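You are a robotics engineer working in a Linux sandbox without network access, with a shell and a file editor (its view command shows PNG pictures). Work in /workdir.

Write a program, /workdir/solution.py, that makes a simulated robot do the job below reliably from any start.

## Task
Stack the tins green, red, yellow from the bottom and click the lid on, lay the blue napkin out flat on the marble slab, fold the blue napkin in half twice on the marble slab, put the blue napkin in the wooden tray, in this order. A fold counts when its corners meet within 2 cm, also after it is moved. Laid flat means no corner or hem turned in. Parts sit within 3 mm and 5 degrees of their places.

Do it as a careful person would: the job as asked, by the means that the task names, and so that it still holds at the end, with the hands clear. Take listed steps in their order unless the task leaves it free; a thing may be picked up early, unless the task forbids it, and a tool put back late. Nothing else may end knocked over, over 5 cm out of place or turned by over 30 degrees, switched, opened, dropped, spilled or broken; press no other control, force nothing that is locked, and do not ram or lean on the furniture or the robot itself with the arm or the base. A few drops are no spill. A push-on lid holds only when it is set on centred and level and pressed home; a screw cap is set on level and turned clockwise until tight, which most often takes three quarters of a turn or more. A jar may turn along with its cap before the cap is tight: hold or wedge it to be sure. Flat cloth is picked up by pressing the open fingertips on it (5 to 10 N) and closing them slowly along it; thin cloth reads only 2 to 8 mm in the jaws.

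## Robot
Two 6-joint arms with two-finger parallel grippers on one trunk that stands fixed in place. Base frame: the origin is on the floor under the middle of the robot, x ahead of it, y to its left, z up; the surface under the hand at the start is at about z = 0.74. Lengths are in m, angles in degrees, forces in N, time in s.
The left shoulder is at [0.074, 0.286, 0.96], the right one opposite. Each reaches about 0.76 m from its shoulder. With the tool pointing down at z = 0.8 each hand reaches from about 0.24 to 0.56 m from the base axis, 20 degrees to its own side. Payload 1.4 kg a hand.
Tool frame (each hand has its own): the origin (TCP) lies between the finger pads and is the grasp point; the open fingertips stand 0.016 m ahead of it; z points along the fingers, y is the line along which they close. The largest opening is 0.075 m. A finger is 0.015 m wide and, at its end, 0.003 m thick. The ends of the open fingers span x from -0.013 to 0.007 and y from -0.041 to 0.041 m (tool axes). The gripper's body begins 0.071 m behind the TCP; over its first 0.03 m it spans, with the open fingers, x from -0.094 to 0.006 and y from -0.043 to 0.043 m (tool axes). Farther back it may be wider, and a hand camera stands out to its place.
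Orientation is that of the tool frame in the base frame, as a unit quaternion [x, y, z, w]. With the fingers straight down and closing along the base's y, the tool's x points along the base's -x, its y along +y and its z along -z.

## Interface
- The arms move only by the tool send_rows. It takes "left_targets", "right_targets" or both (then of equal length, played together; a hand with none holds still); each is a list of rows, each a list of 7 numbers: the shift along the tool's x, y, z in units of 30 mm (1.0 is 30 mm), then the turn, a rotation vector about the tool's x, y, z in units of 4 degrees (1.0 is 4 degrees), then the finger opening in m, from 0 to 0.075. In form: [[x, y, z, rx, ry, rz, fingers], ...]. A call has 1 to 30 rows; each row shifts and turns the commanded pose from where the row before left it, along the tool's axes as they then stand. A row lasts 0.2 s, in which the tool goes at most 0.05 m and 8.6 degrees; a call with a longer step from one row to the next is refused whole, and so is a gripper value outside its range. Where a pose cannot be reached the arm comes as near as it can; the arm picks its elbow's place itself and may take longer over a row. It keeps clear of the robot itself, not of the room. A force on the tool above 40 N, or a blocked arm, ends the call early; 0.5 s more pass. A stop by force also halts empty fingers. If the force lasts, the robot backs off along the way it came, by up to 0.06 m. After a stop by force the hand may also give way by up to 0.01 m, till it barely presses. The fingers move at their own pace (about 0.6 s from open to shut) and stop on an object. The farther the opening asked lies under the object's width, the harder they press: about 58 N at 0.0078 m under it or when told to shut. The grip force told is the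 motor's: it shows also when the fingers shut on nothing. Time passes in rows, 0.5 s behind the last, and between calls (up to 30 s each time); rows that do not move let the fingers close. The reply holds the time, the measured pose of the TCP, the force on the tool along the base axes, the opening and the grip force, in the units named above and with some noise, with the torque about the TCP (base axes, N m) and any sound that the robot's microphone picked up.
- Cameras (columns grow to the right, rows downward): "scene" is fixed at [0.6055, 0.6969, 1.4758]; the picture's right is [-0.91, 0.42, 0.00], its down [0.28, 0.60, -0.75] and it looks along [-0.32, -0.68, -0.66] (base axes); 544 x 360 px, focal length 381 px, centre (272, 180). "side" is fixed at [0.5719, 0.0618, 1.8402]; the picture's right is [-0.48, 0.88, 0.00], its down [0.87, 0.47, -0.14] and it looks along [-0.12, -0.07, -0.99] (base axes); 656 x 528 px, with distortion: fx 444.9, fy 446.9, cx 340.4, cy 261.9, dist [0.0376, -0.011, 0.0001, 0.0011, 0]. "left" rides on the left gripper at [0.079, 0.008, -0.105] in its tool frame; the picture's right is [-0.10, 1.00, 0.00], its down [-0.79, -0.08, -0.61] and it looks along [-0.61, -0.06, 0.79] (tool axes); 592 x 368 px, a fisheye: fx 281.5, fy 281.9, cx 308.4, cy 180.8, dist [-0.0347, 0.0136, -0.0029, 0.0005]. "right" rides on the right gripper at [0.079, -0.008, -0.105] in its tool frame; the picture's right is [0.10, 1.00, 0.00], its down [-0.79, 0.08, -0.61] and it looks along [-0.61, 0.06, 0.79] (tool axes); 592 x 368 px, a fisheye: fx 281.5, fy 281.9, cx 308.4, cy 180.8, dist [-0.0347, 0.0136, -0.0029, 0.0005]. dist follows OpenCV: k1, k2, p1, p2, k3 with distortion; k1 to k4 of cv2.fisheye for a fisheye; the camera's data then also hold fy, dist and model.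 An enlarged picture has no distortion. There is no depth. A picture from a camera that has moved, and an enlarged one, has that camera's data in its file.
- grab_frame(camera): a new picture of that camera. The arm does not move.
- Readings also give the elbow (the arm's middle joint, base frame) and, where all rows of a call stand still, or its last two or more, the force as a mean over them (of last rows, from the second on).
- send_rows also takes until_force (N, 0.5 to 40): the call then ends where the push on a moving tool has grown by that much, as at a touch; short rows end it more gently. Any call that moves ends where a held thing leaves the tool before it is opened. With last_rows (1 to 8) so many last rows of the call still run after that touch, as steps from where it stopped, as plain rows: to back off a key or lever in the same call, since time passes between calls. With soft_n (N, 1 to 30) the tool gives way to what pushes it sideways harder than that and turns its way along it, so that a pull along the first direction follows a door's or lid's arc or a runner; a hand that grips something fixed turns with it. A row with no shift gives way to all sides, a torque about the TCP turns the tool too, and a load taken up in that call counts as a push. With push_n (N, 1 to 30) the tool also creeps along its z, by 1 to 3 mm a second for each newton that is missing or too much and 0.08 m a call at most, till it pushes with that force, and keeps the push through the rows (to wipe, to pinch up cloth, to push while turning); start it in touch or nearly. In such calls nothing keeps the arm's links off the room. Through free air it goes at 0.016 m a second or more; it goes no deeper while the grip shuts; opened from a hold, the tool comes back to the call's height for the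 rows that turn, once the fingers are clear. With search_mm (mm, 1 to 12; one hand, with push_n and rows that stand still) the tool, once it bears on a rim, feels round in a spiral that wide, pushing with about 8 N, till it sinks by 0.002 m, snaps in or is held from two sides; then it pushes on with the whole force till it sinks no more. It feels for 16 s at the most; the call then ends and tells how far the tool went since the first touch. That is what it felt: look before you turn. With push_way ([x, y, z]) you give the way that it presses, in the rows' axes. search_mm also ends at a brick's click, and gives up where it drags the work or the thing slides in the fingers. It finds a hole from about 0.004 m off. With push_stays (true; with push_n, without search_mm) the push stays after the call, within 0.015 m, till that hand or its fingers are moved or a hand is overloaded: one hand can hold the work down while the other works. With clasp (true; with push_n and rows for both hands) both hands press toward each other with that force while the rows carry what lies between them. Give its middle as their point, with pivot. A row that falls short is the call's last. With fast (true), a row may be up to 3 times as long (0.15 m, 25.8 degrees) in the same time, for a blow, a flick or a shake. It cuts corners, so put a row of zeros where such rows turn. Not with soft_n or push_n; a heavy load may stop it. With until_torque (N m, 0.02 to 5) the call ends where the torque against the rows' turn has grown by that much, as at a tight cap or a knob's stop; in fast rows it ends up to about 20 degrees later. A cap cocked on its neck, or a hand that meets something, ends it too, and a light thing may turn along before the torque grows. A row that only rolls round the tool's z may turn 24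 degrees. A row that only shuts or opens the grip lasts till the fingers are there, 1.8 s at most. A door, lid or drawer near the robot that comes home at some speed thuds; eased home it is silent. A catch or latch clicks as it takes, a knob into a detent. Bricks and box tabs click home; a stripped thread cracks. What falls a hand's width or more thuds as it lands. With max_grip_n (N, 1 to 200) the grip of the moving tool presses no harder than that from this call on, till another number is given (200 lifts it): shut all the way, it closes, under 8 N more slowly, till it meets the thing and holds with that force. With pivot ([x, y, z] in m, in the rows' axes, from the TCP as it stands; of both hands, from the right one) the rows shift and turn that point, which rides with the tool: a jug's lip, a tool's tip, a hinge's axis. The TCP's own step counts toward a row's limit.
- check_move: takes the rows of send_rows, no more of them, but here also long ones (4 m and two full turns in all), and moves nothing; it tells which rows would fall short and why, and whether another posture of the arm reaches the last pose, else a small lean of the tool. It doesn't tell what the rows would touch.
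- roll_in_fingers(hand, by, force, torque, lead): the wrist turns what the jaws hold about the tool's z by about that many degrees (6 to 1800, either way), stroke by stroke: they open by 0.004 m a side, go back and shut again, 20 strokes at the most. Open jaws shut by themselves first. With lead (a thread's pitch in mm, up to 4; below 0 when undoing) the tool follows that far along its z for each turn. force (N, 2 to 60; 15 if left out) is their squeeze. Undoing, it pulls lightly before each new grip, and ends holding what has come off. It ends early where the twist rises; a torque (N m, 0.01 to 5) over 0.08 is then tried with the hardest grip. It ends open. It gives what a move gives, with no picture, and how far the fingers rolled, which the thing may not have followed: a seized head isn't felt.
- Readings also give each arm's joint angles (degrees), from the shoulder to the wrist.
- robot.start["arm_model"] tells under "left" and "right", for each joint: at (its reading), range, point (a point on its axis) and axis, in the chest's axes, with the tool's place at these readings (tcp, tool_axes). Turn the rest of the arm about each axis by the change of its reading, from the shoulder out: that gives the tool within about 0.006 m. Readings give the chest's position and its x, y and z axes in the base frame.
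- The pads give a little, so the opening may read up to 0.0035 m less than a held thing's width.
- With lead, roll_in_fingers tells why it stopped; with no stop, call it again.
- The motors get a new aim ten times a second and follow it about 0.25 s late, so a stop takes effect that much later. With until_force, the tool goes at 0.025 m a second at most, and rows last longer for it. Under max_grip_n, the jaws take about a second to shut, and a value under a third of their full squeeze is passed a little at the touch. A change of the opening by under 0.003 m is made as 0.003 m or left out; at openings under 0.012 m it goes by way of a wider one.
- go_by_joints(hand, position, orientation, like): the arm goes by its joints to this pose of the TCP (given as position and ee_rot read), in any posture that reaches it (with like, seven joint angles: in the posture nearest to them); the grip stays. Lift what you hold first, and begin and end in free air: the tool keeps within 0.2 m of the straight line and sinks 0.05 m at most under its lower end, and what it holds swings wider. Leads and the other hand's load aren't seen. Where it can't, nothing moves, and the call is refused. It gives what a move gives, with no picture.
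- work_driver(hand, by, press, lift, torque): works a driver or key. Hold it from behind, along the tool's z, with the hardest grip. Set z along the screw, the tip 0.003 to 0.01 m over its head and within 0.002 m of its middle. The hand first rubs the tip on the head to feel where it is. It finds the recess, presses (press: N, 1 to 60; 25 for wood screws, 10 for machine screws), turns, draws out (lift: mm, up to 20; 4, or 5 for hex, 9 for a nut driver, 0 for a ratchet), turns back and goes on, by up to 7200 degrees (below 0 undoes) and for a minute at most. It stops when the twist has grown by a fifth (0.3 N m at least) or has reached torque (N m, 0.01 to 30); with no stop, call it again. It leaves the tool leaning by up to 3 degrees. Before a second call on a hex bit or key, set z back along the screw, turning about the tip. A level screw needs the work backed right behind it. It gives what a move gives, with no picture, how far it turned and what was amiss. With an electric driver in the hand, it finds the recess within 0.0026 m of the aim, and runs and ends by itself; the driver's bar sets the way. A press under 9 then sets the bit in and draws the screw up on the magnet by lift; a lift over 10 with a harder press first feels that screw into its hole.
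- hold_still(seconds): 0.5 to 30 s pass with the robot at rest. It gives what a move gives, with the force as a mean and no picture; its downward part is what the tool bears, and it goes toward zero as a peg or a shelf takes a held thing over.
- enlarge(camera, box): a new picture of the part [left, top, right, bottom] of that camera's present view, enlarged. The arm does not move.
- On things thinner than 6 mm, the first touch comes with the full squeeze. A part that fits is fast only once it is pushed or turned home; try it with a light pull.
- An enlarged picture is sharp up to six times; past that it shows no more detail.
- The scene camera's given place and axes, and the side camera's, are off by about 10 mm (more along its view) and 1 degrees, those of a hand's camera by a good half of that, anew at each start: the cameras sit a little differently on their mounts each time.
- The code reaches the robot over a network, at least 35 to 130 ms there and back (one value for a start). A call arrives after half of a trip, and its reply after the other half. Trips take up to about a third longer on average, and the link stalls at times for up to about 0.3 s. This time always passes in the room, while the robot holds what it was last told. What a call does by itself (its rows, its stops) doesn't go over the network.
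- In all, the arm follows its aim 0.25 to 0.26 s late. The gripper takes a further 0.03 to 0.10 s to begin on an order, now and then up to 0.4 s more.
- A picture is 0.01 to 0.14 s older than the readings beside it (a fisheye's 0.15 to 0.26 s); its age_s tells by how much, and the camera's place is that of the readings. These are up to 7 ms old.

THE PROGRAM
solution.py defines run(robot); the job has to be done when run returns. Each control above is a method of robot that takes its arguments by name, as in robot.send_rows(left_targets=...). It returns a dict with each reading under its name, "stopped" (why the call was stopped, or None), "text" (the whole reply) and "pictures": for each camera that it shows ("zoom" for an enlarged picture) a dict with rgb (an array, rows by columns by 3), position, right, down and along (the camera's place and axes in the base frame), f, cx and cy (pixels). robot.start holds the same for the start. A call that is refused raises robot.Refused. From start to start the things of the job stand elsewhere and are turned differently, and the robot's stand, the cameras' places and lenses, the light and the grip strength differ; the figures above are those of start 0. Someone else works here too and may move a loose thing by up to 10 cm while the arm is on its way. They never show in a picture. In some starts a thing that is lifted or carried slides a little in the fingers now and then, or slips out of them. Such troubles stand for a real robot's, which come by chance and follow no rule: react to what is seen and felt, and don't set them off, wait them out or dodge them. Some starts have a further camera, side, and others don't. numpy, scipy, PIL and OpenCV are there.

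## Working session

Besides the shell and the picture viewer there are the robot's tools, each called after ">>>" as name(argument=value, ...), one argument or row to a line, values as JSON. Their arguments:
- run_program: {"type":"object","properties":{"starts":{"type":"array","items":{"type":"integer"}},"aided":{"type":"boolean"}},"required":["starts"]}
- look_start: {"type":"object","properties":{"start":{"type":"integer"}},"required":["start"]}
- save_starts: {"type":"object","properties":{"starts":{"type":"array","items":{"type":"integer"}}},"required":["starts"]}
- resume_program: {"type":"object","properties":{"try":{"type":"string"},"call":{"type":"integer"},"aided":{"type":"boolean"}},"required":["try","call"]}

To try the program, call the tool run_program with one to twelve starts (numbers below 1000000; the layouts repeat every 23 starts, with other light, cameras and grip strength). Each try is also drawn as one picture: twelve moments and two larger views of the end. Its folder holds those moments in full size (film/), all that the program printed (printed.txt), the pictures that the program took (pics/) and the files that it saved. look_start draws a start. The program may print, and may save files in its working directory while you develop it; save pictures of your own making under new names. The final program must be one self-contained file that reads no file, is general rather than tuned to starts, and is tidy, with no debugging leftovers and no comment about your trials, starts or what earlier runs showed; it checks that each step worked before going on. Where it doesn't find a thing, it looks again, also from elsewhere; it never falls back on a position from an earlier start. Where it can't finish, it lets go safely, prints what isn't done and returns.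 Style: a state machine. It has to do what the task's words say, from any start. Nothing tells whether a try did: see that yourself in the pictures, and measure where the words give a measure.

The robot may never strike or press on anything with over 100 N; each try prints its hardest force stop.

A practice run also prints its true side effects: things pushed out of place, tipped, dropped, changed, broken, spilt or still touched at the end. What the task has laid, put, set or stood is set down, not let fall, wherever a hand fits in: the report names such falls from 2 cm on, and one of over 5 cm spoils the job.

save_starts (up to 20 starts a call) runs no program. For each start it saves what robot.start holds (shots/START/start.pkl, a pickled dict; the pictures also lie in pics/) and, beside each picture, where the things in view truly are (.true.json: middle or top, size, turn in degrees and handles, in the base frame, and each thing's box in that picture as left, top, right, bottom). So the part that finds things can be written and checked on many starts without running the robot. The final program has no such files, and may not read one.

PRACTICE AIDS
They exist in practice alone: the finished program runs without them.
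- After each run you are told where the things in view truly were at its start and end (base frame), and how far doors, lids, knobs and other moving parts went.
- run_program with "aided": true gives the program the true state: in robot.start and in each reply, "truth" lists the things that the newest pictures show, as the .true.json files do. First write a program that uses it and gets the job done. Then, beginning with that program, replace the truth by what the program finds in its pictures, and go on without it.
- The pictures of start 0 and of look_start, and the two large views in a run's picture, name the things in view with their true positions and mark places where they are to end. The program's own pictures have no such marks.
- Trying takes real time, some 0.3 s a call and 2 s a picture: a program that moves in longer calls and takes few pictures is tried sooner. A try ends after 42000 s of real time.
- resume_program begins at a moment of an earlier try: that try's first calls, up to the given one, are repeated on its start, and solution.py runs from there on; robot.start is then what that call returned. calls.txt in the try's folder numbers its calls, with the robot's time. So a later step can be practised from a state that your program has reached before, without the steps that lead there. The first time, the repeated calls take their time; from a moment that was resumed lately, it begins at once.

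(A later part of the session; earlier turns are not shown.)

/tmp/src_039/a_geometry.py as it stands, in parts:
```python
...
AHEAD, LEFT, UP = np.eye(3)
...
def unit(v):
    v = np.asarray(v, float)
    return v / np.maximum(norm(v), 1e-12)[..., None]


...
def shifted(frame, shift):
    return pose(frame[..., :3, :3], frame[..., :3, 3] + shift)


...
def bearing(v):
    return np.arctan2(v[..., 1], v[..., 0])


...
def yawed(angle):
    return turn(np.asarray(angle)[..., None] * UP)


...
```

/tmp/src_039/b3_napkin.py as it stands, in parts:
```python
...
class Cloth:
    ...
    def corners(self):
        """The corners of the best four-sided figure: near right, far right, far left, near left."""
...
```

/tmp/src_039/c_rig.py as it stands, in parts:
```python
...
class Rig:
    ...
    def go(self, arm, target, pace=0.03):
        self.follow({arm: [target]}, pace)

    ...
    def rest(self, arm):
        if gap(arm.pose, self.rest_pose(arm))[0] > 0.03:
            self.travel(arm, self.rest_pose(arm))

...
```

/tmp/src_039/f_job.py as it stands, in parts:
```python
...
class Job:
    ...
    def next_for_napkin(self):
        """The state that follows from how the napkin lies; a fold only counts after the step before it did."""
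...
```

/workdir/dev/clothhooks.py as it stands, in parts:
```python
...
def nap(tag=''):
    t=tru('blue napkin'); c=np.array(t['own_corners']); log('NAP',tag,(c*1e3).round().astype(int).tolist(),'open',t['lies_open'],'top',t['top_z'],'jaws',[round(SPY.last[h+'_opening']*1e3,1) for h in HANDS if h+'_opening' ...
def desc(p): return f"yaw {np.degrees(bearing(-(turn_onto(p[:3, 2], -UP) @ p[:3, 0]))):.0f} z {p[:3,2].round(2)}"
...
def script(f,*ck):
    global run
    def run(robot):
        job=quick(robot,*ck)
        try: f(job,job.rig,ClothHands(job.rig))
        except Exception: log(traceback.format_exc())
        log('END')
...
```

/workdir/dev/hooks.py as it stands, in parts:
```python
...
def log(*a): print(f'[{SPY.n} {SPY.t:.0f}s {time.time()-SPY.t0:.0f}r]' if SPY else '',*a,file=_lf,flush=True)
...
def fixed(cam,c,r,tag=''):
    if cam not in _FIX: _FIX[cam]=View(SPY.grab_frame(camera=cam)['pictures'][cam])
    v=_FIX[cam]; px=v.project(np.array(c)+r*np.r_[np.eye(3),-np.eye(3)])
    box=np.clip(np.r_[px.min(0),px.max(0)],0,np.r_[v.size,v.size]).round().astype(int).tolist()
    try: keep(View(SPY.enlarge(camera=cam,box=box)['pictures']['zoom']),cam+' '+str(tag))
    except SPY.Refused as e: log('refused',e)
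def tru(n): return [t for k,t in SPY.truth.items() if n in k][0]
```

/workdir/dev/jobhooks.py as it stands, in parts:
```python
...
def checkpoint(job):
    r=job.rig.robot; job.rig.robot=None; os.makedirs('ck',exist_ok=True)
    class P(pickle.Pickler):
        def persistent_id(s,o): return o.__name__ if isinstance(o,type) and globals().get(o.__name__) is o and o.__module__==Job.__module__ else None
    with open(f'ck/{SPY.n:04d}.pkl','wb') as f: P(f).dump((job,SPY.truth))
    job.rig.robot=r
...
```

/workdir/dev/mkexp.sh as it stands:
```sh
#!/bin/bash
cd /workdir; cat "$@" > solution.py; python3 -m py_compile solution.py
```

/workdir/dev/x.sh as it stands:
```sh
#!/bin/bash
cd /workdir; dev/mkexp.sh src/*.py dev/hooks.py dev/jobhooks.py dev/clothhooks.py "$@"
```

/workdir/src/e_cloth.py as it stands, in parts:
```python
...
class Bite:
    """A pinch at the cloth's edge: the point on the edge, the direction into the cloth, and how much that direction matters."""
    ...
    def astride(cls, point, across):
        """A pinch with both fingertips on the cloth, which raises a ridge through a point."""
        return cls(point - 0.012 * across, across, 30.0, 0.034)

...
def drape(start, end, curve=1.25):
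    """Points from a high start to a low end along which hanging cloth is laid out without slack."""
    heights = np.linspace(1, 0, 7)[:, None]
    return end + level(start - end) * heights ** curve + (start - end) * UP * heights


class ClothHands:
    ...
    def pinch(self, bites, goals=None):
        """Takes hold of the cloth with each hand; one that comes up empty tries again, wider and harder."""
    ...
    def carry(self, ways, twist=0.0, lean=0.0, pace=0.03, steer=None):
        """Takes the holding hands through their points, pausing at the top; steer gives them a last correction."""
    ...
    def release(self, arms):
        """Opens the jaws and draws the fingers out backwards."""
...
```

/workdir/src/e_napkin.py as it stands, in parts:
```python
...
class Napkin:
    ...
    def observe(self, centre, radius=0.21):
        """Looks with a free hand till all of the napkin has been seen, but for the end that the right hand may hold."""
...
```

```bash
cd /workdir && cat src/b3_napkin.py src/b1_view.py && cat dev/hooks.py dev/jobhooks.py dev/v.py
```

```text
# ---------------------------------------------------------------- seeing the napkin and the tray

def looks_like_tray(rgb):
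    red, green, blue = np.moveaxis(rgb, -1, 0)
    return (green - blue < 0.49 * (red - blue)) & (red > 1.25 * blue) & (green > 0.42 * red) & (red > 40)


def find_tray(view, around):
    """The tray's place near a point, on that level, and how well a reddish square fits there."""
    plan = Plan(around, 0.3, 0.002)
    rgb = view.sample(plan.points)
    votes = np.where(looks_like_tray(rgb), 1.0, -1.0 * (looks_like_wood(rgb) | looks_like_marble(rgb)))
    return best_square(plan, votes * view.shows(plan.points), TRAY_SIDE)


def blueness(rgb):
    return np.log((rgb[..., 2] + 12) / (rgb[..., 0] + 12))


def morph(mask, operation, radius):
    kernel = cv2.getStructuringElement(cv2.MORPH_ELLIPSE, (2 * radius + 1, 2 * radius + 1))
    return cv2.morphologyEx(mask.astype(np.uint8), operation, kernel) > 0


def weave_of(blue, mask):
    """The local direction of the check, as complex numbers with four times its bearing."""
    down, across = np.gradient(cv2.GaussianBlur(blue.astype(np.float32), (0, 0), 2))
    weights = np.hypot(down, across) * morph(mask, cv2.MORPH_ERODE, 4)
    angles = 4 * np.arctan2(down, across)
    real, imaginary, total = (cv2.GaussianBlur(weights * part, (0, 0), 14) for part in (np.cos(angles), np.sin(angles), 1))
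    return (real + 1j * imaginary) / (total + 1e-4)


def fit_line(points, start, end, doubt=0.02):
    """Shifts the ends of a stretch sideways, by about doubt at most, onto the line that most of the points follow."""
    along = unit(level(end - start))
    across = np.cross(UP, along)
    shares = (points - start) @ along / norm(level(end - start))
    shifts = consensus(np.c_[1 - shares, shares], (points - start) @ across, np.ones(len(points)), np.full(2, doubt), 0.003)
    return np.array([start, end]) + shifts[:, None] * across


class Cloth:
    """The napkin's silhouette on a plan with millimetre cells, pieced together from views."""

    def __init__(self, plan, views):
        self.plan = plan
        shown, blue, stripes = np.zeros((3, *plan.points.shape[:2]), bool)
        for view in views:
            rgb, fresh = view.sample(plan.points), view.shows(plan.points) & ~shown
            tint = cv2.GaussianBlur(blueness(rgb), (0, 0), 1)
            blue |= morph(fresh & (tint > 0.16) & (rgb[..., 2] > rgb[..., 0] + 14), cv2.MORPH_OPEN, 1)
            stripes |= fresh & (tint > -0.115) & (rgb[..., 0] < view.glare)
            shown |= fresh
        stripes = morph(stripes & morph(blue, cv2.MORPH_DILATE, 9), cv2.MORPH_OPEN, 2)
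        labels, _ = ndimage.label(ndimage.binary_fill_holes(morph(blue | stripes, cv2.MORPH_CLOSE, 9)))
        mask = (labels > 0) & (labels == np.bincount(labels.ravel(), blue.ravel()).argmax())
        self.share = mask.sum() * (plan.cell / NAPKIN_SIDE) ** 2
        if self.share < 0.03:
            raise Setback("the napkin is not in sight")
        self.centre = plan.points[mask].mean(0)
        self.hidden = plan.points[morph(mask, cv2.MORPH_DILATE, 12) & ~shown][::40]
        columns, rows = cv2.findContours(mask.astype(np.uint8), cv2.RETR_EXTERNAL, cv2.CHAIN_APPROX_NONE)[0][0][::3, 0].T
        border, weave = plan.points[rows, columns], weave_of(blue, mask)[rows, columns]
        inward = unit(np.cross(np.roll(border, -6, 0) - np.roll(border, 6, 0), UP))
        behind, ahead = (unit(level(np.roll(border, steps, 0) - border)) for steps in (12, -12))
        hemness, *leg_fits = (np.real(weave * np.exp(-4j * bearing(way))) for way in (inward, behind, ahead))
        cornerness = np.maximum(np.min(leg_fits, axis=0), 0) * np.cross(behind, ahead)[:, 2]
        in_view = morph(shown, cv2.MORPH_ERODE, 6)[rows, columns]
        if in_view.sum() < 20:
            raise Setback("the napkin's edge is not in sight")
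        self.outline, self.inward, self.hemness, self.cornerness = (part[in_view] for part in (border, inward, hemness, cornerness))

    def near_hem(self):
        """The right and left end of the longest straight hem that faces the robot."""
        facing = (self.inward[:, 0] > 0.6) & (self.hemness > 0.2)
        if facing.sum() >= 20:
            points = self.outline[facing]
            start, end = fit_line(points, *(np.median(points, 0) + [[0, -0.15, 0], [0, 0.15, 0]]), 0.08)
            along = unit(end - start)
            places, offsets = np.array([along, np.cross(along, UP)]) @ (self.outline - start).T
            hem = places[facing & (np.abs(offsets) < 0.012) & (np.abs(self.inward @ along) < 0.4)]
            if len(hem) >= 20:
                places = places[(np.abs(offsets) < 0.015) & (places > hem.min() - 0.025) & (places < hem.max() + 0.025)]
                return start + np.array([[places.min()], [places.max()]]) * along
        return np.array([self.centre, self.centre])

    def corners(self):
        """The corners of the best four-sided figure: near right, far right, far left, near left."""
        box = self.plan.place(cv2.boxPoints(cv2.minAreaRect(self.plan.cells(self.outline).astype(np.float32))))
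        box = at_height(box[np.argsort(bearing(box - box.mean(0)))], self.centre[2])
        lines = []
        for start, end in zip(box, np.roll(box, -1, 0)):
            inward = np.cross(UP, unit(end - start))
            points = self.outline[(self.inward @ inward > 0.8) & ((self.outline - start) @ inward < 0.05)]
            lines.append(np.cross(*at_height(fit_line(points, start, end), 1.0)))
        crossings = np.cross(np.roll(lines, 1, 0), lines)
        return at_height(crossings / crossings[:, 2:], self.centre[2])

    def gaps(self, points):
        """How far points lie from the outline."""
        return cdist(points[:, :2], self.outline[:, :2]).min(1)

    def corner_near(self, guess, edges):
        """The corner near a guess from which two edges run in these directions, or None if they are not seen."""
        for doubt in (0.06, 0.02):
            for along, inward in (edges, edges[::-1]):
                places, offsets = np.array([along, inward]) @ (self.outline - guess).T
                near = (self.inward @ inward > 0.85) & (np.abs(offsets) < doubt) & (np.abs(places - 0.025) < doubt)
                if near.sum() < 3:
                    return None
                guess = guess + np.median(offsets[near]) * inward
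        return guess


# ---------------------------------------------------------------- pictures

class View:
    """A picture with its lens and the pose from which it was taken."""

    def __init__(self, picture, balance=(1, 1, 1)):
        self.rgb = np.asarray(picture["rgb"] * np.asarray(balance), np.float32)
        self.glare = 230 * balance[0]
        self.size = np.array(self.rgb.shape[1::-1])
        self.focal = np.array([picture["f"], picture.get("fy", picture["f"])])
        self.centre = np.array([picture["cx"], picture["cy"]]) - 0.5
        self.fisheye = [*picture["dist"][::-1], 1] if picture.get("model") == "fisheye" else None
        axes = np.c_[picture["right"], picture["down"], picture["along"]]
        self.frame = pose(turn(rotvec_of(axes)), picture["position"])
        self.free = np.ones(self.rgb.shape[:2], np.uint8)

    @property
    def eye(self):
        return self.frame[:3, 3]

    def pixels(self, local):
        if self.fisheye is None:
            return local[..., :2] / np.maximum(local[..., 2:], 1e-3) * self.focal + self.centre
        angle = np.arctan2(norm(local[..., :2]), local[..., 2])
        bent = angle * np.polyval(self.fisheye, angle ** 2)
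        return unit(local[..., :2]) * bent[..., None] * self.focal + self.centre

    def project(self, points):
        return self.pixels(apply(inverse(self.frame), points))

    def rays(self, pixels):
        """Directions in the camera's axes."""
        plane = (np.asarray(pixels, float) - self.centre) / self.focal
        if self.fisheye is None:
            return unit(at_height(plane, 1.0))
        angles = np.linspace(0, 1.5, 400)
        angle = np.interp(norm(plane), angles * np.polyval(self.fisheye, angles ** 2), angles)
        return at_height(unit(plane) * np.sin(angle)[..., None], np.cos(angle))

    def read(self, pixels, image=None):
        image = self.rgb if image is None else image
        places = np.clip(pixels, -9, 3e4).astype(np.float32).reshape(-1, pixels.shape[-2], 2)
        return cv2.remap(image, places, None, cv2.INTER_LINEAR).reshape(pixels.shape[:-1] + image.shape[2:])

    def sample(self, points, image=None):
        return self.read(self.project(points), image)

    def shows(self, points):
        return self.sample(points, self.free) > 0

    def cover(self, points):
        """Marks what lies behind the convex body with these corners as hidden."""
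        local = apply(inverse(self.frame), points)
        local = local[local[:, 2] > 0.01]
        if len(local) > 2:
            cv2.fillConvexPoly(self.free, cv2.convexHull(self.pixels(local).round().astype(np.int32)), 0)


class Plan:
    """A square grid on a level plane, for looking at pictures from above."""

    def __init__(self, centre, reach, cell):
        self.cell = cell
        self.origin = np.asarray(centre) - [reach, reach, 0]
        count = int(round(2 * reach / cell)) + 1
        self.points = self.place(np.dstack(np.meshgrid(np.arange(count), np.arange(count))))

    def place(self, cells):
        return self.origin + level(np.asarray(cells) * self.cell)

    def cells(self, points):
        return (points - self.origin)[..., :2] / self.cell

    def best(self, score):
        return self.points[np.unravel_index(np.argmax(score), score.shape)]


def peak_offset(before, peak, after):
    """Where the parabola through three samples has its top, from the middle one."""
    return 0.5 * (before - after) / np.minimum(before - 2 * peak + after, -1e-9)


# ---------------------------------------------------------------- the slab and the fingertips

def looks_like_marble(rgb):
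    red, green, blue = np.moveaxis(rgb, -1, 0)
    return (blue > 0.64 * red) & (blue < 1.1 * red) & (green > 105) & (green > 0.8 * red)


def looks_like_wood(rgb):
    red, green, blue = np.moveaxis(rgb, -1, 0)
    return (blue < 0.62 * red) & (red > 70) & (green > 0.58 * red) & (green < 0.95 * red)


def best_square(plan, votes, side):
    """The square with most votes inside and fewest around it, after its score (1 at best)."""
    best = (-np.inf, None)
    for yaw in np.radians(np.arange(-45, 45, 3)):
        patch = Plan(np.zeros(3), round(0.9 * side / plan.cell) * plan.cell, plan.cell)
        beyond = Square(np.zeros(3), yaw, side).beyond(patch.points)
        inside, around = beyond < 0, (beyond >= 0) & (beyond < 0.08 * side)
        score = cv2.filter2D(votes, -1, (inside / inside.sum() - around / around.sum()) / 2)
        if score.max() > best[0]:
            best = (score.max(), Square(plan.best(score), yaw, side))
    return best


def find_slab(view):
    """The slab's rough place in a view, and how well a marble square on wood fits there."""
    plan = Plan([0.45, 0.0, TABLE_HEIGHT + SLAB_THICKNESS], 0.8, 0.008)
    rgb = view.sample(plan.points)
    return best_square(plan, (looks_like_marble(rgb) * 1.0 - looks_like_wood(rgb)) * view.shows(plan.points), SLAB_SIDE)


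def slab_edges(view, slab, doubt):
    """Rays to the slab's top edges, sought within doubt (radians): rows of side number and direction."""
    found = [np.zeros((0, 4))]
    steps = np.arange(-2 * int(doubt * view.focal[0]) - 36, 2 * int(doubt * view.focal[0]) + 37) / 2
    for side in range(4):
        out, along = slab.outward([side, side + 1])
        edge = slab.centre + slab.side * (out / 2 + np.linspace(-0.475, 0.475, 50)[:, None] * along)
        start = view.project(edge)
        across = unit(view.project(edge + 0.002 * along) - start)[:, ::-1] * [1, -1]
        across *= np.sign(np.sum(across * (view.project(edge + 0.002 * out) - start), 1))[:, None]
        scan = start[:, None] + across[:, None] * steps[:, None]
        rgb = view.read(scan)
        smooth = ndimage.uniform_filter1d(rgb, 8, axis=1)
        fall = -ndimage.gaussian_filter1d(rgb[..., 2], 1.6, axis=1, order=1)
        likely = ((fall > 4) & (fall > np.roll(fall, 1, 1)) & (fall >= np.roll(fall, -1, 1))
                  & np.roll(looks_like_marble(smooth), 8, 1) & np.roll(looks_like_wood(smooth), -26, 1)
                  & (ndimage.minimum_filter1d(view.read(scan, view.free), 25, axis=1) > 0))
        likely[:, :30] = likely[:, -30:] = False
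        rows = np.flatnonzero(likely.any(1))
        if len(rows) < 8:
            continue
        at = np.argmax(fall * likely, 1)[rows]
        offset = steps[at] + peak_offset(fall[rows, at - 1], fall[rows, at], fall[rows, at + 1]) / 2
        rays = view.rays(start[rows] + across[rows] * offset[:, None])
        first, second = np.triu_indices(len(rays), 4)
        in_line = np.abs(unit(np.cross(rays[first], rays[second])) @ rays.T) < 0.0015
        rays = rays[in_line[in_line.sum(1).argmax()]]
        if len(rays) >= 8:
            found.append(np.c_[np.full(len(rays), side), rays])
    return np.concatenate(found)


def edge_misfit(frame, edges, slab):
    """The angles by which edge rays from a camera pose miss the slab's edges, in units of their noise."""
    out, along = slab.outward(edges[:, 0]), slab.outward(edges[:, 0] + 1)
    normals = unit(np.cross(slab.centre + slab.side / 2 * out - frame[:3, 3], along))
    return np.sum(normals * (edges[:, 1:] @ frame[:3, :3].T), 1) / 0.002


def white_balance(views, slab):
    """Gains for the colour channels that give the marble its usual tint."""
    rgb = np.array([view.sample(Plan(slab.centre, 0.12, 0.01).points) for view in views])
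    rgb = rgb[looks_like_marble(rgb) & (rgb.max(-1) < 245)]
    return MARBLE_TINT / np.median(rgb / rgb[:, 1:2], axis=0)


def find_fingertips(view, expected):
    """Rays to the two dark fingertips seen against the slab near the expected pixels, or None."""
    grey = cv2.GaussianBlur(view.rgb.mean(2), (0, 0), 1.0)
    reach = int(0.09 * view.focal[0])
    tips = []
    for column, row in expected.round().astype(int):
        left, top = max(column - reach, 0), max(row - reach, 0)
        patch = grey[top:row + reach, left:column + reach]
        bright, dark = np.percentile(patch, [70, 2])
        if dark > 0.6 * bright:
            return None
        labels, _ = ndimage.label(patch < (bright + dark) / 2)
        rows, columns = np.nonzero(labels == np.bincount(labels[-1], labels[-1] > 0).argmax())
        if rows.min() < 3:
            return None
        end = rows <= rows.min() + 0.008 * view.focal[0]
        tips.append([left + columns[end].mean(), top + rows.min() - 0.5])
    return view.rays(tips)


# ================================================================ DEV HOOKS
import pickle, time, os, traceback, copy
np.set_printoptions(precision=4, suppress=True, linewidth=180)
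_lf = open('log.txt', 'a') if '/runs/' in os.getcwd() else None
class Spy:
    def __init__(s, robot, n=0):
        s._r=robot; s.n=n; s.start=robot.start; s.Refused=robot.Refused; s.truth={}; s.t=robot.start.get('time',0); s.see(robot.start); s.t0=time.time(); print(time.strftime('%H:%M:%S'),file=_lf)
    def see(s,r):
        for t in r.get('truth') or []: s.truth[t['name']]=t
        s.t=r.get('time',s.t); s.last=r
    def __getattr__(s, name):
        f=getattr(s._r,name)
        def call(**k):
            s.n+=1; r=f(**k); s.see(r)
            extra=[l for l in r['text'].splitlines() if not l.startswith(('time','left_','right_','chest','taken')) and 'f, cx' not in l and 'joints allow' not in l]
            if extra or r['stopped']: log('  REPLY',name,r['stopped'],extra,r.get('left_joint angles'),r.get('right_joint angles'))
            return r
        return call
SPY=None; SHOTS=[]
def log(*a): print(f'[{SPY.n} {SPY.t:.0f}s {time.time()-SPY.t0:.0f}r]' if SPY else '',*a,file=_lf,flush=True)
def keep(view,tag='',**k):
    v=copy.copy(view); v.rgb=view.rgb.clip(0,255).astype(np.uint8)
    os.makedirs('v',exist_ok=True); pickle.dump(dict(view=v.__dict__,tag=tag,n=SPY.n,truth=copy.deepcopy(SPY.truth),**k),open(f'v/{SPY.n:04d}.pkl','wb'))
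def _wrap(cls,name,after):
    f=getattr(cls,name)
    def g(self,*a,**k):
        r=f(self,*a,**k); after(self,r,*a,**k); return r
    setattr(cls,name,g)
_keep=lambda rig,v,arm,*a,**k: keep(v,arm.name,hand=arm.pose,opening=arm.opening,slab=rig.slab.__dict__)
_wrap(Rig,'snapshot',_keep); _wrap(Rig,'look',_keep)
_FIX={}
def fixed(cam,c,r,tag=''):
    if cam not in _FIX: _FIX[cam]=View(SPY.grab_frame(camera=cam)['pictures'][cam])
    v=_FIX[cam]; px=v.project(np.array(c)+r*np.r_[np.eye(3),-np.eye(3)])
    box=np.clip(np.r_[px.min(0),px.max(0)],0,np.r_[v.size,v.size]).round().astype(int).tolist()
    try: keep(View(SPY.enlarge(camera=cam,box=box)['pictures']['zoom']),cam+' '+str(tag))
    except SPY.Refused as e: log('refused',e)
def tru(n): return [t for k,t in SPY.truth.items() if n in k][0]
def rel(a,b):
    try: return ((np.array(tru(a)['centre'])-tru(b)['centre'])*1e3).round(1),tru(a)['tilt']
    except Exception: return ''
def _cg(t,v): h=t.held; log('  grip',t.load,(t.grip[:3,3]*1e3).round(1),'tilt',np.degrees(h[:2,2]).round(1),'open',t.carrier.opening)
_wrap(Tiffin,'check_grip',_cg)
_wrap(Tiffin,'plan',lambda t,r,n:log('PLAN',n,r[0].name,r[2]))
_wrap(Tiffin,'aim_at_stack',lambda t,r:log('  aimed',rel(t.load,t.stack[-1]),((t.held[:3,3]-t.places[t.stack[-1]])*1e3).round(1)))
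_wrap(Tiffin,'refind',lambda t,r,a,n:log('  refind',n,r[:3,3],np.degrees(r[:2,2]).round(1)))
Job.note=lambda j,e:log('SETBACK',j.state,repr(e),[f.name for f in traceback.extract_tb(e.__traceback__) if f.name!='g'][1:])
def checkpoint(job):
    r=job.rig.robot; job.rig.robot=None; os.makedirs('ck',exist_ok=True)
    class P(pickle.Pickler):
        def persistent_id(s,o): return o.__name__ if isinstance(o,type) and globals().get(o.__name__) is o and o.__module__==Job.__module__ else None
    with open(f'ck/{SPY.n:04d}.pkl','wb') as f: P(f).dump((job,SPY.truth))
    job.rig.robot=r
def restore(robot,run,n):
    global SPY
    class U(pickle.Unpickler):
        def persistent_load(s,name): return globals()[name]
    job,truth=U(open(f'/workdir/runs/{run}/ck/{n:04d}.pkl','rb')).load()
    SPY=job.rig.robot=Spy(robot,n); SPY.truth={**truth,**SPY.truth}
    return job
_wrap(Job,'step',lambda j,r:(log('STATE ->',j.state),checkpoint(j)))
RESUME=None
def main(job): job.run()
def run(robot):
    global SPY
    if RESUME: job=restore(robot,*RESUME)
    else: SPY=Spy(robot); job=Job(SPY)
    try: main(job)
    except Exception: log(traceback.format_exc())
    log('END')
#!/usr/bin/env python3
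# v.py run lo hi [cols size tagfilter]
from lib import *
a=sys.argv[1:]
os.system("rm -f /workdir/view/v.png"); vs=views(a[0],int(a[1]),int(a[2])); cols=int(a[3]) if len(a)>3 else 4; sz=int(a[4]) if len(a)>4 else 400
if len(a)>5: vs=[d for d in vs if any(t in d['tag'] for t in a[5].split(','))]
print(len(vs)); save('v',montage([label(u8(d['v'].rgb),f"{d['n']} {d['tag']}") for d in vs],cols,sz,sz))
```

```bash
cd /workdir && cat src/a_geometry.py | head -120; cat runs/040_start7/printed.txt | cut -c1-220 | tail -60
```

```text
"""Stacks and closes a tiffin, then spreads a napkin, folds it twice and puts it in the tray.

Everything is measured with the hand cameras. The marble slab serves as the target against
which the arms are calibrated, and as the reference in every later picture.
"""
import collections
import contextlib
import itertools
from dataclasses import dataclass

import cv2
import numpy as np
from scipy import ndimage
from scipy.optimize import least_squares
from scipy.spatial.distance import cdist
from scipy.spatial.transform import Rotation

HANDS = ("left", "right")
AHEAD, LEFT, UP = np.eye(3)
FINGERS_DOWN = np.diag([-1.0, 1.0, -1.0])

TABLE_HEIGHT = 0.74
SLAB_SIDE, SLAB_THICKNESS = 0.37, 0.01
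MARBLE_TINT = np.array([1.06, 1.0, 0.87])

# A tin is placed by the middle line of its bead, the lid by its outer edge.
RIM_RADIUS, RIM_HEIGHT, BEAD_RADIUS = 0.0428, 0.0445, 0.00175
LID_RADIUS, LID_HEIGHT, KNOB_HEIGHT = 0.045, 0.0065, 0.0215
TIN_PITCH, LID_PITCH = 0.04, 0.002
SCAN_STEP = 0.00025

NAPKIN_SIDE = 0.31
TRAY_SIDE, TRAY_WALL, TRAY_FLOOR, TRAY_HEIGHT = 0.215, 0.005, 0.005, 0.022

JAW_OPEN = 0.075
TIP_AHEAD = 0.016
JOINT_STIFFNESS = np.array([75.0, 75.0, 75.0, 10.0, 10.0, 10.0])


class Setback(Exception):
    """A step did not work out; the job may look again and retry."""


# ---------------------------------------------------------------- geometry

def norm(v):
    return np.linalg.norm(v, axis=-1)


def unit(v):
    v = np.asarray(v, float)
    return v / np.maximum(norm(v), 1e-12)[..., None]


def turn(rotvec):
    rotvec = np.array(rotvec, float)
    return Rotation.from_rotvec(rotvec.reshape(-1, 3)).as_matrix().reshape(rotvec.shape + (3,))


def rotvec_of(matrix):
    return Rotation.from_matrix(matrix).as_rotvec()


def turn_onto(a, b):
    """The smallest rotation that takes direction a to direction b."""
    a, b = unit(a), unit(b)
    axis = np.cross(a, b)
    return turn(unit(axis) * np.arctan2(norm(axis), a @ b))


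def pose(axes, origin):
    origin = np.asarray(origin, float)
    result = np.zeros(np.broadcast_shapes(np.shape(axes)[:-2], origin.shape[:-1]) + (4, 4))
    result[..., :3, :3], result[..., :3, 3], result[..., 3, 3] = axes, origin, 1
    return result


def small_pose(six):
    return pose(turn(six[3:6]), six[:3])


def inverse(frame):
    back = np.swapaxes(frame[..., :3, :3], -1, -2)
    return pose(back, -(back @ frame[..., :3, 3:])[..., 0])


def apply(frame, points):
    """Points given in a frame, in its parent's axes; a stack of frames gives a stack of point lists."""
    origin = frame[:3, 3] if frame.ndim == 2 else frame[..., None, :3, 3]
    return np.asarray(points, float) @ np.swapaxes(frame[..., :3, :3], -1, -2) + origin


def shifted(frame, shift):
    return pose(frame[..., :3, :3], frame[..., :3, 3] + shift)


def blend(a, b, shares):
    shares = np.asarray(shares)[..., None]
    axes = a[:3, :3] @ turn(shares * rotvec_of(a[:3, :3].T @ b[:3, :3]))
    return pose(axes, a[:3, 3] + shares * (b[:3, 3] - a[:3, 3]))


def gap(a, b):
    """Distance (m) and angle (degrees) between two poses."""
    step = inverse(a) @ b
    return norm(step[..., :3, 3]), np.degrees(norm(rotvec_of(step[..., :3, :3])))


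def at_height(xy, z):
    xy = np.asarray(xy, float)[..., :2]
    return np.concatenate([xy, np.broadcast_to(z, xy.shape[:-1])[..., None]], axis=-1)


def level(v):
    return at_height(v, 0.0)


def heading(angle):
    return np.stack([np.cos(angle), np.sin(angle), np.zeros_like(angle, float)], axis=-1)
```

```bash
cd /workdir && ls runs/040_start7 runs/040_start7/ck; cut -c1-230 runs/040_start7/log.txt | tail -50; cd dev; python3 v.py 040_start7 326 420 5 320
```

```text
runs/040_start7:
calls.txt
ck
film
film.png
log.txt
n
pics
printed.txt
solution.py
v

runs/040_start7/ck:
0350.pkl
0377.pkl
0399.pkl
11:07:16
[350 497s 81r]   seen scrape 2 share 1.02 hem [0.317] open 0.96
[350 497s 81r]   SHAPE scrape -> fold_once sides [310, 310, 314, 313] cg [1, 7, 6, 2] eg 5 true [310, 311, 315, 305] [443, 434] 0.96
[350 497s 81r] STATE -> fold_once
[362 522s 152r]   drawn 0.044000000000000004 9 [('left', 0.0017, [1.0, 1.0, 4.0]), ('right', 0.0017, [-2.0, 1.0, 5.0])]
[365 526s 188r] NAP hang [[475, 138, 763], [475, 162, 759], [440, 442, 762], [440, 428, 764]] open 0.09 top 0.921 jaws []
[368 534s 230r] left [0.3554 0.3964 0.769 ] yaw 99 z [ 0.52  0.33 -0.79]
[369 534s 230r] right [0.3648 0.1853 0.7741] yaw 105 z [ 0.57  0.55 -0.61]
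[369 534s 230r] NAP held [[513, 138, 751], [510, 142, 751], [489, 453, 751], [484, 435, 751]] open 0.48 top 0.784 jaws []
[373 538s 243r] NAP released [[513, 139, 751], [511, 142, 751], [489, 453, 751], [484, 435, 751]] open 0.49 top 0.763 jaws []
[377 547s 250r]   seen halve 1 share 0.51 hem [0.325] open 0.49
[377 547s 250r]   SHAPE fold_once -> fold_twice sides [155, 317, 154, 318] cg [5, 7, 4, 1] eg 4 true [4, 312, 19, 297] [315, 294] 0.49
[377 547s 250r] NAP  [[513, 139, 751], [511, 142, 751], [489, 453, 751], [484, 435, 751]] open 0.49 top 0.763 jaws []
[377 547s 250r] STATE -> fold_twice
[384 560s 310r]   REPLY send_rows stopped in row 10 (left hand): the held thing left the tool; the commanded pose is now the measured one ['stopped in row 10 (left hand): the held thing left the tool; the commanded pose is now the
[386 566s 345r]   drawn 0.044000000000000004 9 [('left', 0.0017, [3.0, -3.0, 4.0])]
[388 572s 378r] NAP hang [[530, 160, 763], [473, 85, 756], [379, 292, 758], [505, 168, 772]] open 0.24 top 0.923 jaws []
[390 577s 409r] left [0.4629 0.3672 0.7653] yaw 0 z [-0.03 -0.59 -0.81]
[390 577s 409r] NAP held [[534, 225, 751], [445, 130, 758], [370, 306, 754], [536, 250, 760]] open 0.33 top 0.798 jaws []
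[393 581s 420r] NAP released [[534, 225, 751], [445, 129, 757], [370, 306, 754], [537, 249, 760]] open 0.33 top 0.796 jaws []
[399 588s 426r]   seen halve 2 share 0.35 hem [0.131] open 0.33
[399 588s 426r]   SHAPE fold_twice -> draw_out sides [152, 252, 186, 234] cg [7, 3, 77, 47] eg 64 true [131, 192, 177, 26] [183, 151] 0.33
[399 588s 426r] STATE -> draw_out
[399 588s 426r] END
13
```

View /workdir/view/v.png

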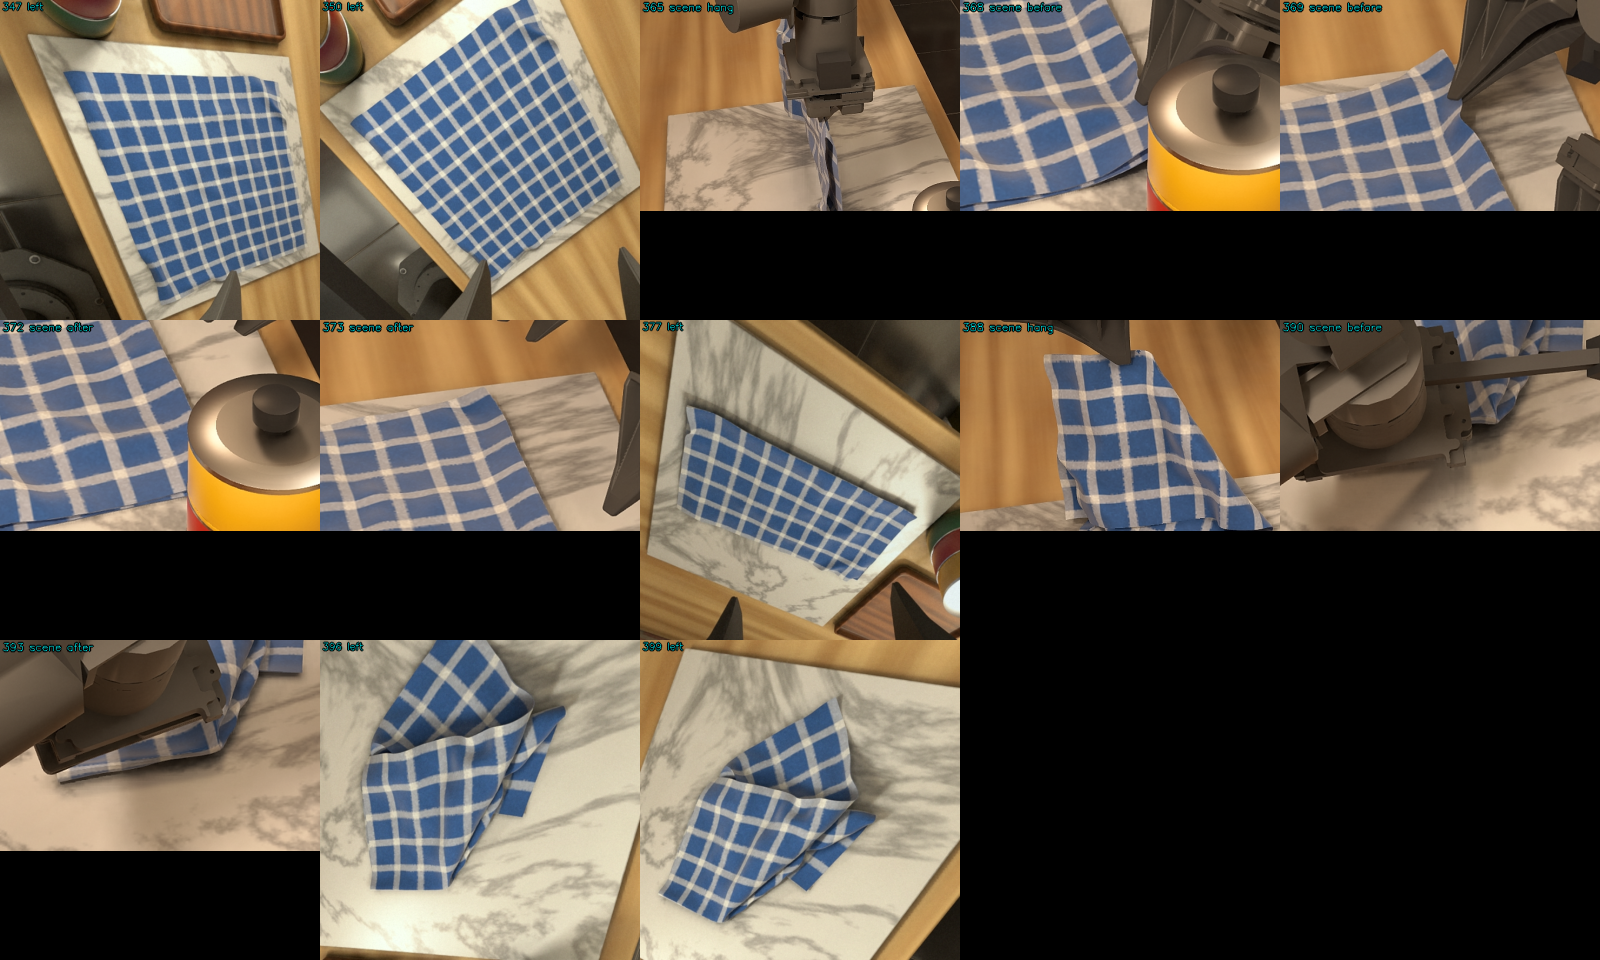

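```bash
cd /workdir && cat > exp/common2.py <<'EOF'
def look(c,r=0.12,tag='',cams=('scene','side')):
    for cam in cams:
        try: fixed(cam,c,r,tag)
        except Exception as e: log('nocam',e)
    return nap(tag)
def spread4():
    c=np.array(tru('blue napkin')['own_corners']); d=cdist(c,c); log('SPREAD4',(d[np.triu_indices(4,1)]*1e3).round().tolist())
EOF
cat > exp/g1.py <<'EOF'
def f(job,rig,hands):
    n=job.napkin
    nr,fr,fl,nl=corners=n.cloth.corners(); c=corners.mean(0)
    along=unit(nl+fl-nr-fr); arm=rig.left
    b=Bite(c+0.02*AHEAD-0.026*along,along,30.0,0.062)
    nap('start')
    hands.pinch({arm:b})
    look(c,0.12,'pinched')
    rig.go(arm,shifted(arm.pose,0.05*UP),0.015); look(c+0.03*UP,0.12,'up5',('scene',))
    rig.go(arm,shifted(arm.pose,0.11*UP),0.015); look(c+0.08*UP,0.12,'up16',('scene',))
script(f,'040_start7',377,377)
EOF
dev/x.sh exp/common2.py exp/g1.py
```

```text
(no output)
```

>>> resume_program(
  try="040_start7",
  call=377,
  aided=true,
)

```text
start 7: the program ran to its end; ended at 572 s after 18 calls; force stops 0; side effects: lunch napkin is still touched; picture: runs/041_start7/film.png
truly, at the start (base frame, m): green tiffin tin middle [0.336, 0.523, 0.763], turned 39.0 degrees; red tiffin tin middle [0.386, 0.044, 0.763], turned -122.0 degrees; yellow tiffin tin middle [0.346, 0.654, 0.763], turned -77.0 degrees; tiffin lid middle [0.442, -0.085, 0.754], turned 172.0 degrees; blue napkin middle [0.638, 0.003, 0.763], its own corners [[0.634, 0.024, 0.741], [0.712, -0.054, 0.741], [0.673, 0.046, 0.741], [0.528, 0.056, 0.742]], 17% lying open; marble slab top [0.46, 0.29, 0.75], turned -90.0 degrees; lunch tray top [0.53, 0.602, 0.745], turned -90.0 degrees; wooden tray middle [0.53, 0.602, 0.751],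 turned -90.0 degrees
truly, at the end (base frame, m): green tiffin tin middle [0.336, 0.522, 0.763], turned 40.0 degrees; red tiffin tin middle [0.335, 0.523, 0.803], turned -49.0 degrees; yellow tiffin tin middle [0.335, 0.523, 0.843], turned -78.0 degrees; tiffin lid middle [0.335, 0.523, 0.874], turned -117.0 degrees; blue napkin middle [0.444, 0.293, 0.842], its own corners [[0.53, 0.29, 0.79], [0.533, 0.287, 0.793], [0.532, 0.317, 0.787], [0.504, 0.304, 0.797]], 10% lying open; marble slab top [0.46, 0.29, 0.75], turned -90.0 degrees; lunch tray top [0.53, 0.602, 0.745], turned -90.0 degrees; wooden tray middle [0.53, 0.602, 0.751], turned -90.0 degrees
```

```bash
cd /workdir; cut -c1-200 runs/041_start7/log.txt | tail -20; cd dev; python3 v.py 041_start7 326 520 4 400
```

```text
11:20:15
[377 547s 0r] NAP start [[513, 139, 751], [511, 142, 751], [489, 453, 751], [484, 435, 751]] open 0.49 top 0.763 jaws [74.8, 75.1]
[387 568s 103r]   drawn 0.072 9 [('left', 0.0023, [-2.0, 3.0, 5.0])]
[391 568s 110r] NAP pinched [[522, 177, 751], [519, 179, 751], [499, 426, 751], [493, 409, 751]] open 0.42 top 0.787 jaws []
[393 570s 121r] NAP up5 [[530, 197, 751], [527, 198, 751], [508, 408, 751], [501, 391, 751]] open 0.37 top 0.834 jaws []
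[395 572s 136r] NAP up16 [[530, 291, 790], [534, 288, 793], [531, 317, 787], [504, 303, 797]] open 0.11 top 0.94 jaws []
[395 572s 136r] END
4
```

View /workdir/view/v.png

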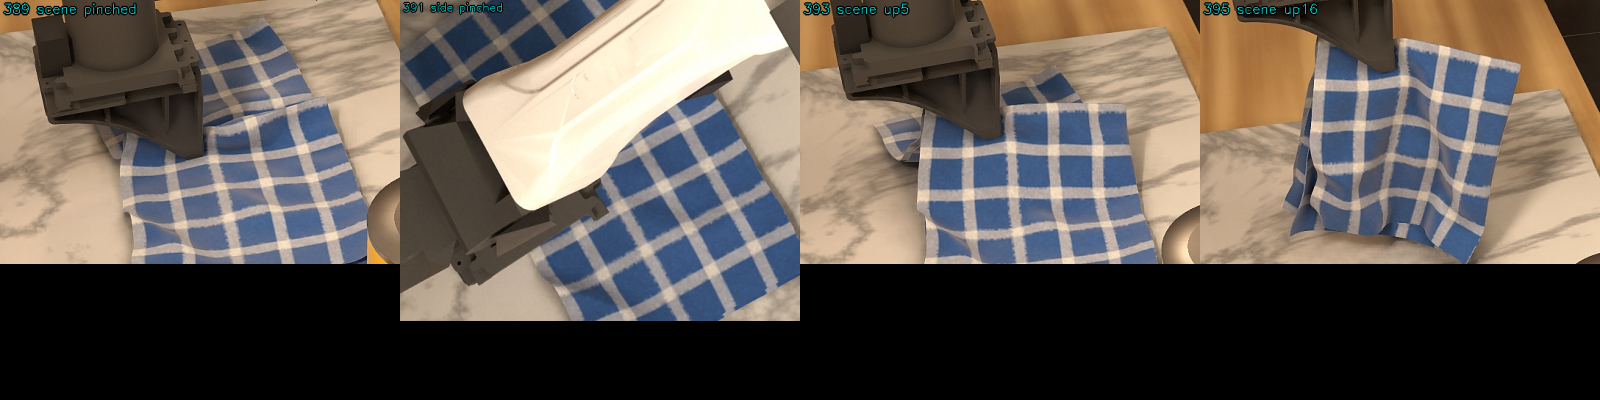

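```bash
cd /workdir && cat > exp/g1.py <<'EOF'
def f(job,rig,hands):
    n=job.napkin
    nr,fr,fl,nl=corners=n.cloth.corners(); c=corners.mean(0)
    along=unit(nl+fl-nr-fr); arm=rig.left
    b=Bite(c+0.02*AHEAD-0.026*along,along,30.0,0.062)
    hands.pinch({arm:b})
    end=rig.slab.centre+0.06*LEFT; onward=LEFT
    top = end - 0.19 * onward + 0.14 * UP
    way = np.array([top, *drape(top - 0.025 * UP, end + 0.018 * UP, 1.6)])
    hands.carry({arm:[arm.tip+0.14*UP,*way]},np.pi/2-bearing(along),0.9,0.015)
    log(arm.tip,desc(arm.pose))
    look(end-0.04*onward,0.12,'laid'); spread4()
    hands.release([arm])
    rig.rest(arm)
    look(end-0.04*onward,0.12,'released'); spread4()
    n.observe(end-0.04*onward,0.15); job.folds=1; job.next_for_napkin(); checkpoint(job)
script(f,'040_start7',377,377)
EOF
dev/x.sh exp/common2.py exp/g1.py
```

```text
(no output)
```

>>> resume_program(
  try="040_start7",
  call=377,
  aided=true,
)

```text
start 7: the program ran to its end; ended at 581 s after 23 calls; force stops 0; side effects: none; picture: runs/042_start7/film.png
truly, at the start (base frame, m): green tiffin tin middle [0.336, 0.523, 0.763], turned 39.0 degrees; red tiffin tin middle [0.386, 0.044, 0.763], turned -122.0 degrees; yellow tiffin tin middle [0.346, 0.654, 0.763], turned -77.0 degrees; tiffin lid middle [0.442, -0.085, 0.754], turned 172.0 degrees; blue napkin middle [0.638, 0.003, 0.763], its own corners [[0.634, 0.024, 0.741], [0.712, -0.054, 0.741], [0.673, 0.046, 0.741], [0.528, 0.056, 0.742]], 17% lying open; marble slab top [0.46, 0.29, 0.75], turned -90.0 degrees; lunch tray top [0.53, 0.602, 0.745], turned -90.0 degrees; wooden tray middle [0.53, 0.602, 0.751], turned -90.0 degrees
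truly, at the end (base frame, m): green tiffin tin middle [0.336, 0.522, 0.763], turned 40.0 degrees; red tiffin tin middle [0.335, 0.523, 0.803], turned -49.0 degrees; yellow tiffin tin middle [0.335, 0.523, 0.843], turned -78.0 degrees; tiffin lid middle [0.335, 0.523, 0.874], turned -117.0 degrees; blue napkin middle [0.456, 0.292, 0.757], its own corners [[0.553, 0.243, 0.751], [0.54, 0.233, 0.753], [0.547, 0.234, 0.751], [0.524, 0.25, 0.752]], 26% lying open; marble slab top [0.46, 0.29, 0.75], turned -90.0 degrees; lunch tray top [0.53, 0.602, 0.745], turned -90.0 degrees
```

```bash
cd /workdir; cut -c1-200 runs/042_start7/log.txt | tail -20; cd dev; python3 v.py 042_start7 326 520 3 500
```

```text
11:23:58
[386 561s 74r]   drawn 0.072 9 [('left', 0.0026, [-2.0, 1.0, 5.0])]
[388 571s 148r] [0.4627 0.3469 0.7682] yaw 0 z [-0.03 -0.59 -0.81]
[392 571s 153r] NAP laid [[553, 245, 751], [541, 234, 753], [548, 235, 751], [524, 251, 752]] open 0.23 top 0.792 jaws []
[392 571s 153r] SPREAD4 [16.0, 11.0, 30.0, 7.0, 24.0, 29.0]
[397 578s 170r] NAP released [[553, 243, 751], [540, 233, 753], [547, 234, 751], [524, 250, 752]] open 0.26 top 0.775 jaws []
[397 578s 170r] SPREAD4 [17.0, 11.0, 30.0, 7.0, 23.0, 28.0]
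[400 581s 174r]   seen f 1 share 0.26 hem [0.16] open 0.26
[400 581s 174r]   SHAPE fold_twice -> put_away sides [153, 160, 158, 157] cg [6, 6, 3, 4] eg 3 true [17, 7, 28, 30] [11, 23] 0.26
[400 581s 174r] NAP  [[553, 243, 751], [540, 233, 753], [547, 234, 751], [524, 250, 752]] open 0.26 top 0.775 jaws []
[400 581s 174r] END
5
```

View /workdir/view/v.png

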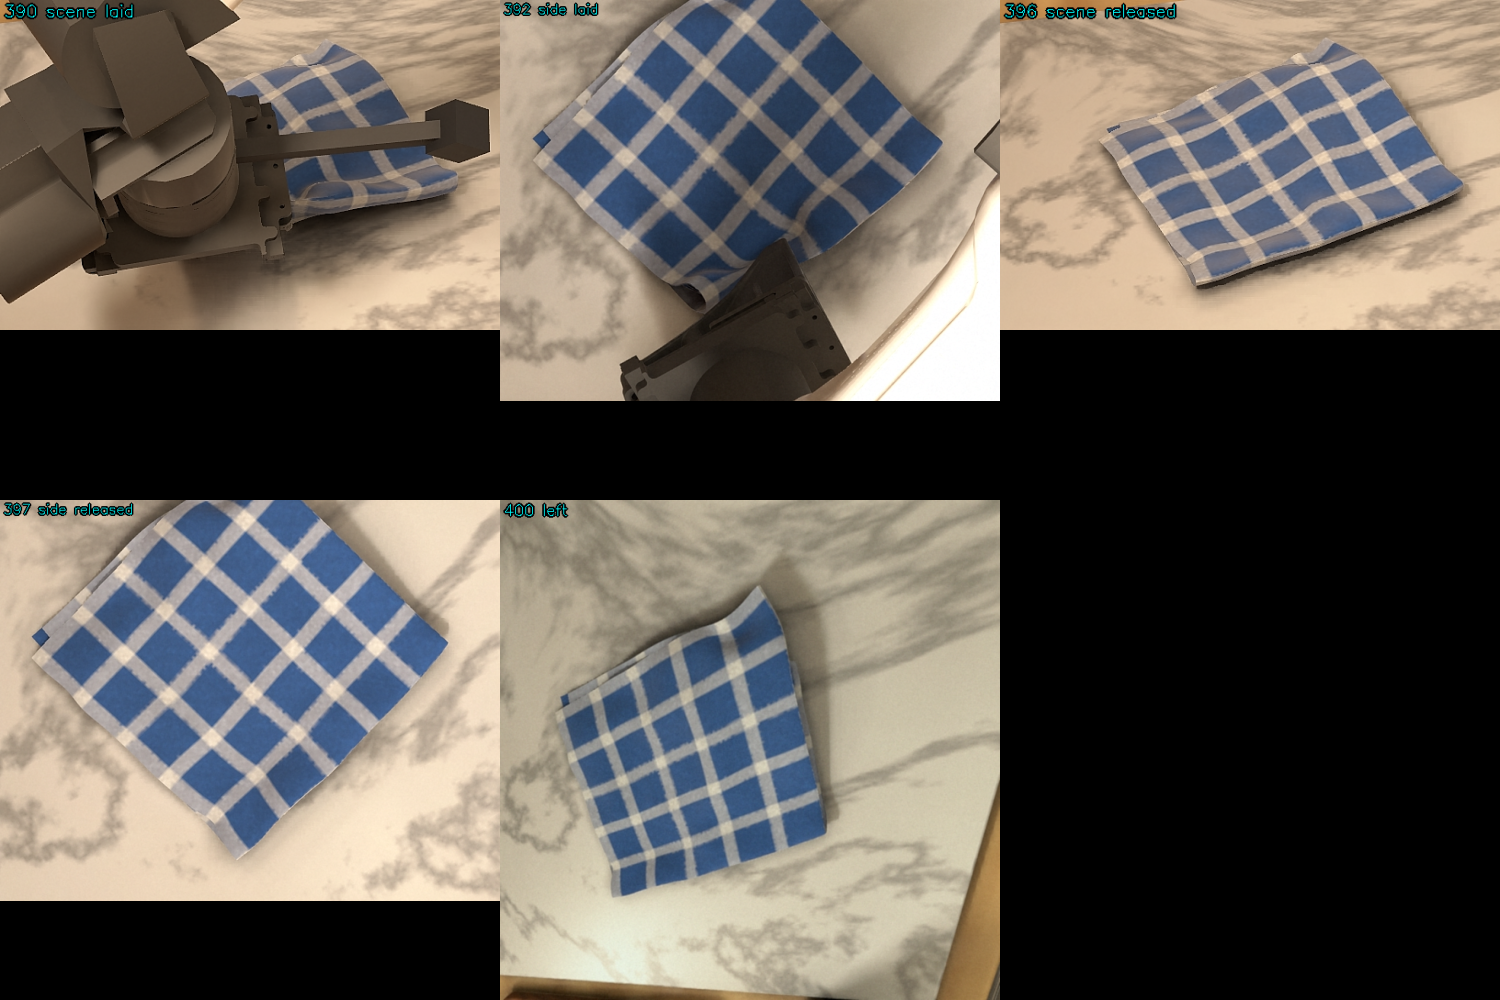

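```bash
cd /workdir && cat > exp/g2.py <<'EOF'
def f(job,rig,hands):
    n=job.napkin
    nr,fr,fl,nl=corners=n.cloth.corners(); c=corners.mean(0)
    look(c,0.2,'flat')
    right, left = (nr + fr) / 2, (nl + fl) / 2
    along = unit(left - right)
    bites = {rig.left: Bite.astride(left - 0.05 * along, np.cross(along, UP)),
             rig.right: Bite.astride(right + 0.05 * along, np.cross(along, UP))}
    twist=np.pi/2-bearing(along); onward=-AHEAD; end=n.home-0.15*AHEAD
    middle = np.mean([bite.middle for bite in bites.values()], axis=0)
    sides = {arm: 1.05*yawed(twist) @ (bite.middle - middle) for arm, bite in bites.items()}
    hands.pinch(bites); nap('pinched')
    top = end - 0.3 * onward + 0.165 * UP
    way = np.array([*drape(top - 0.025 * UP, end -0.08*onward + 0.022 * UP, 1.6)])
    hands.carry({arm: [arm.tip + 0.16 * UP, top + side] for arm, side in sides.items()}, twist, 0.0, 0.015)
    look(top-0.08*UP,0.18,'hang'); log(rig.left.tip,rig.right.tip)
    hands.carry({arm: way + side for arm, side in sides.items()}, 0, 0.9, 0.015)
    nap('down'); spread4(); log(rig.left.tip,rig.right.tip)
    hands.carry({arm: [end+0.018*UP + side] for arm, side in sides.items()}, 0, 0, 0.015)
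    nap('dragged'); spread4(); log(rig.left.tip,rig.right.tip)
    hands.release(sides)
    n.observe(end-0.06*onward,0.2); job.folds=0; job.next_for_napkin(); checkpoint(job)
    look(end-0.06*onward,0.18,'released'); spread4()
script(f,'040_start7',350,350)
EOF
dev/x.sh exp/common2.py exp/g2.py
```

```text
(no output)
```

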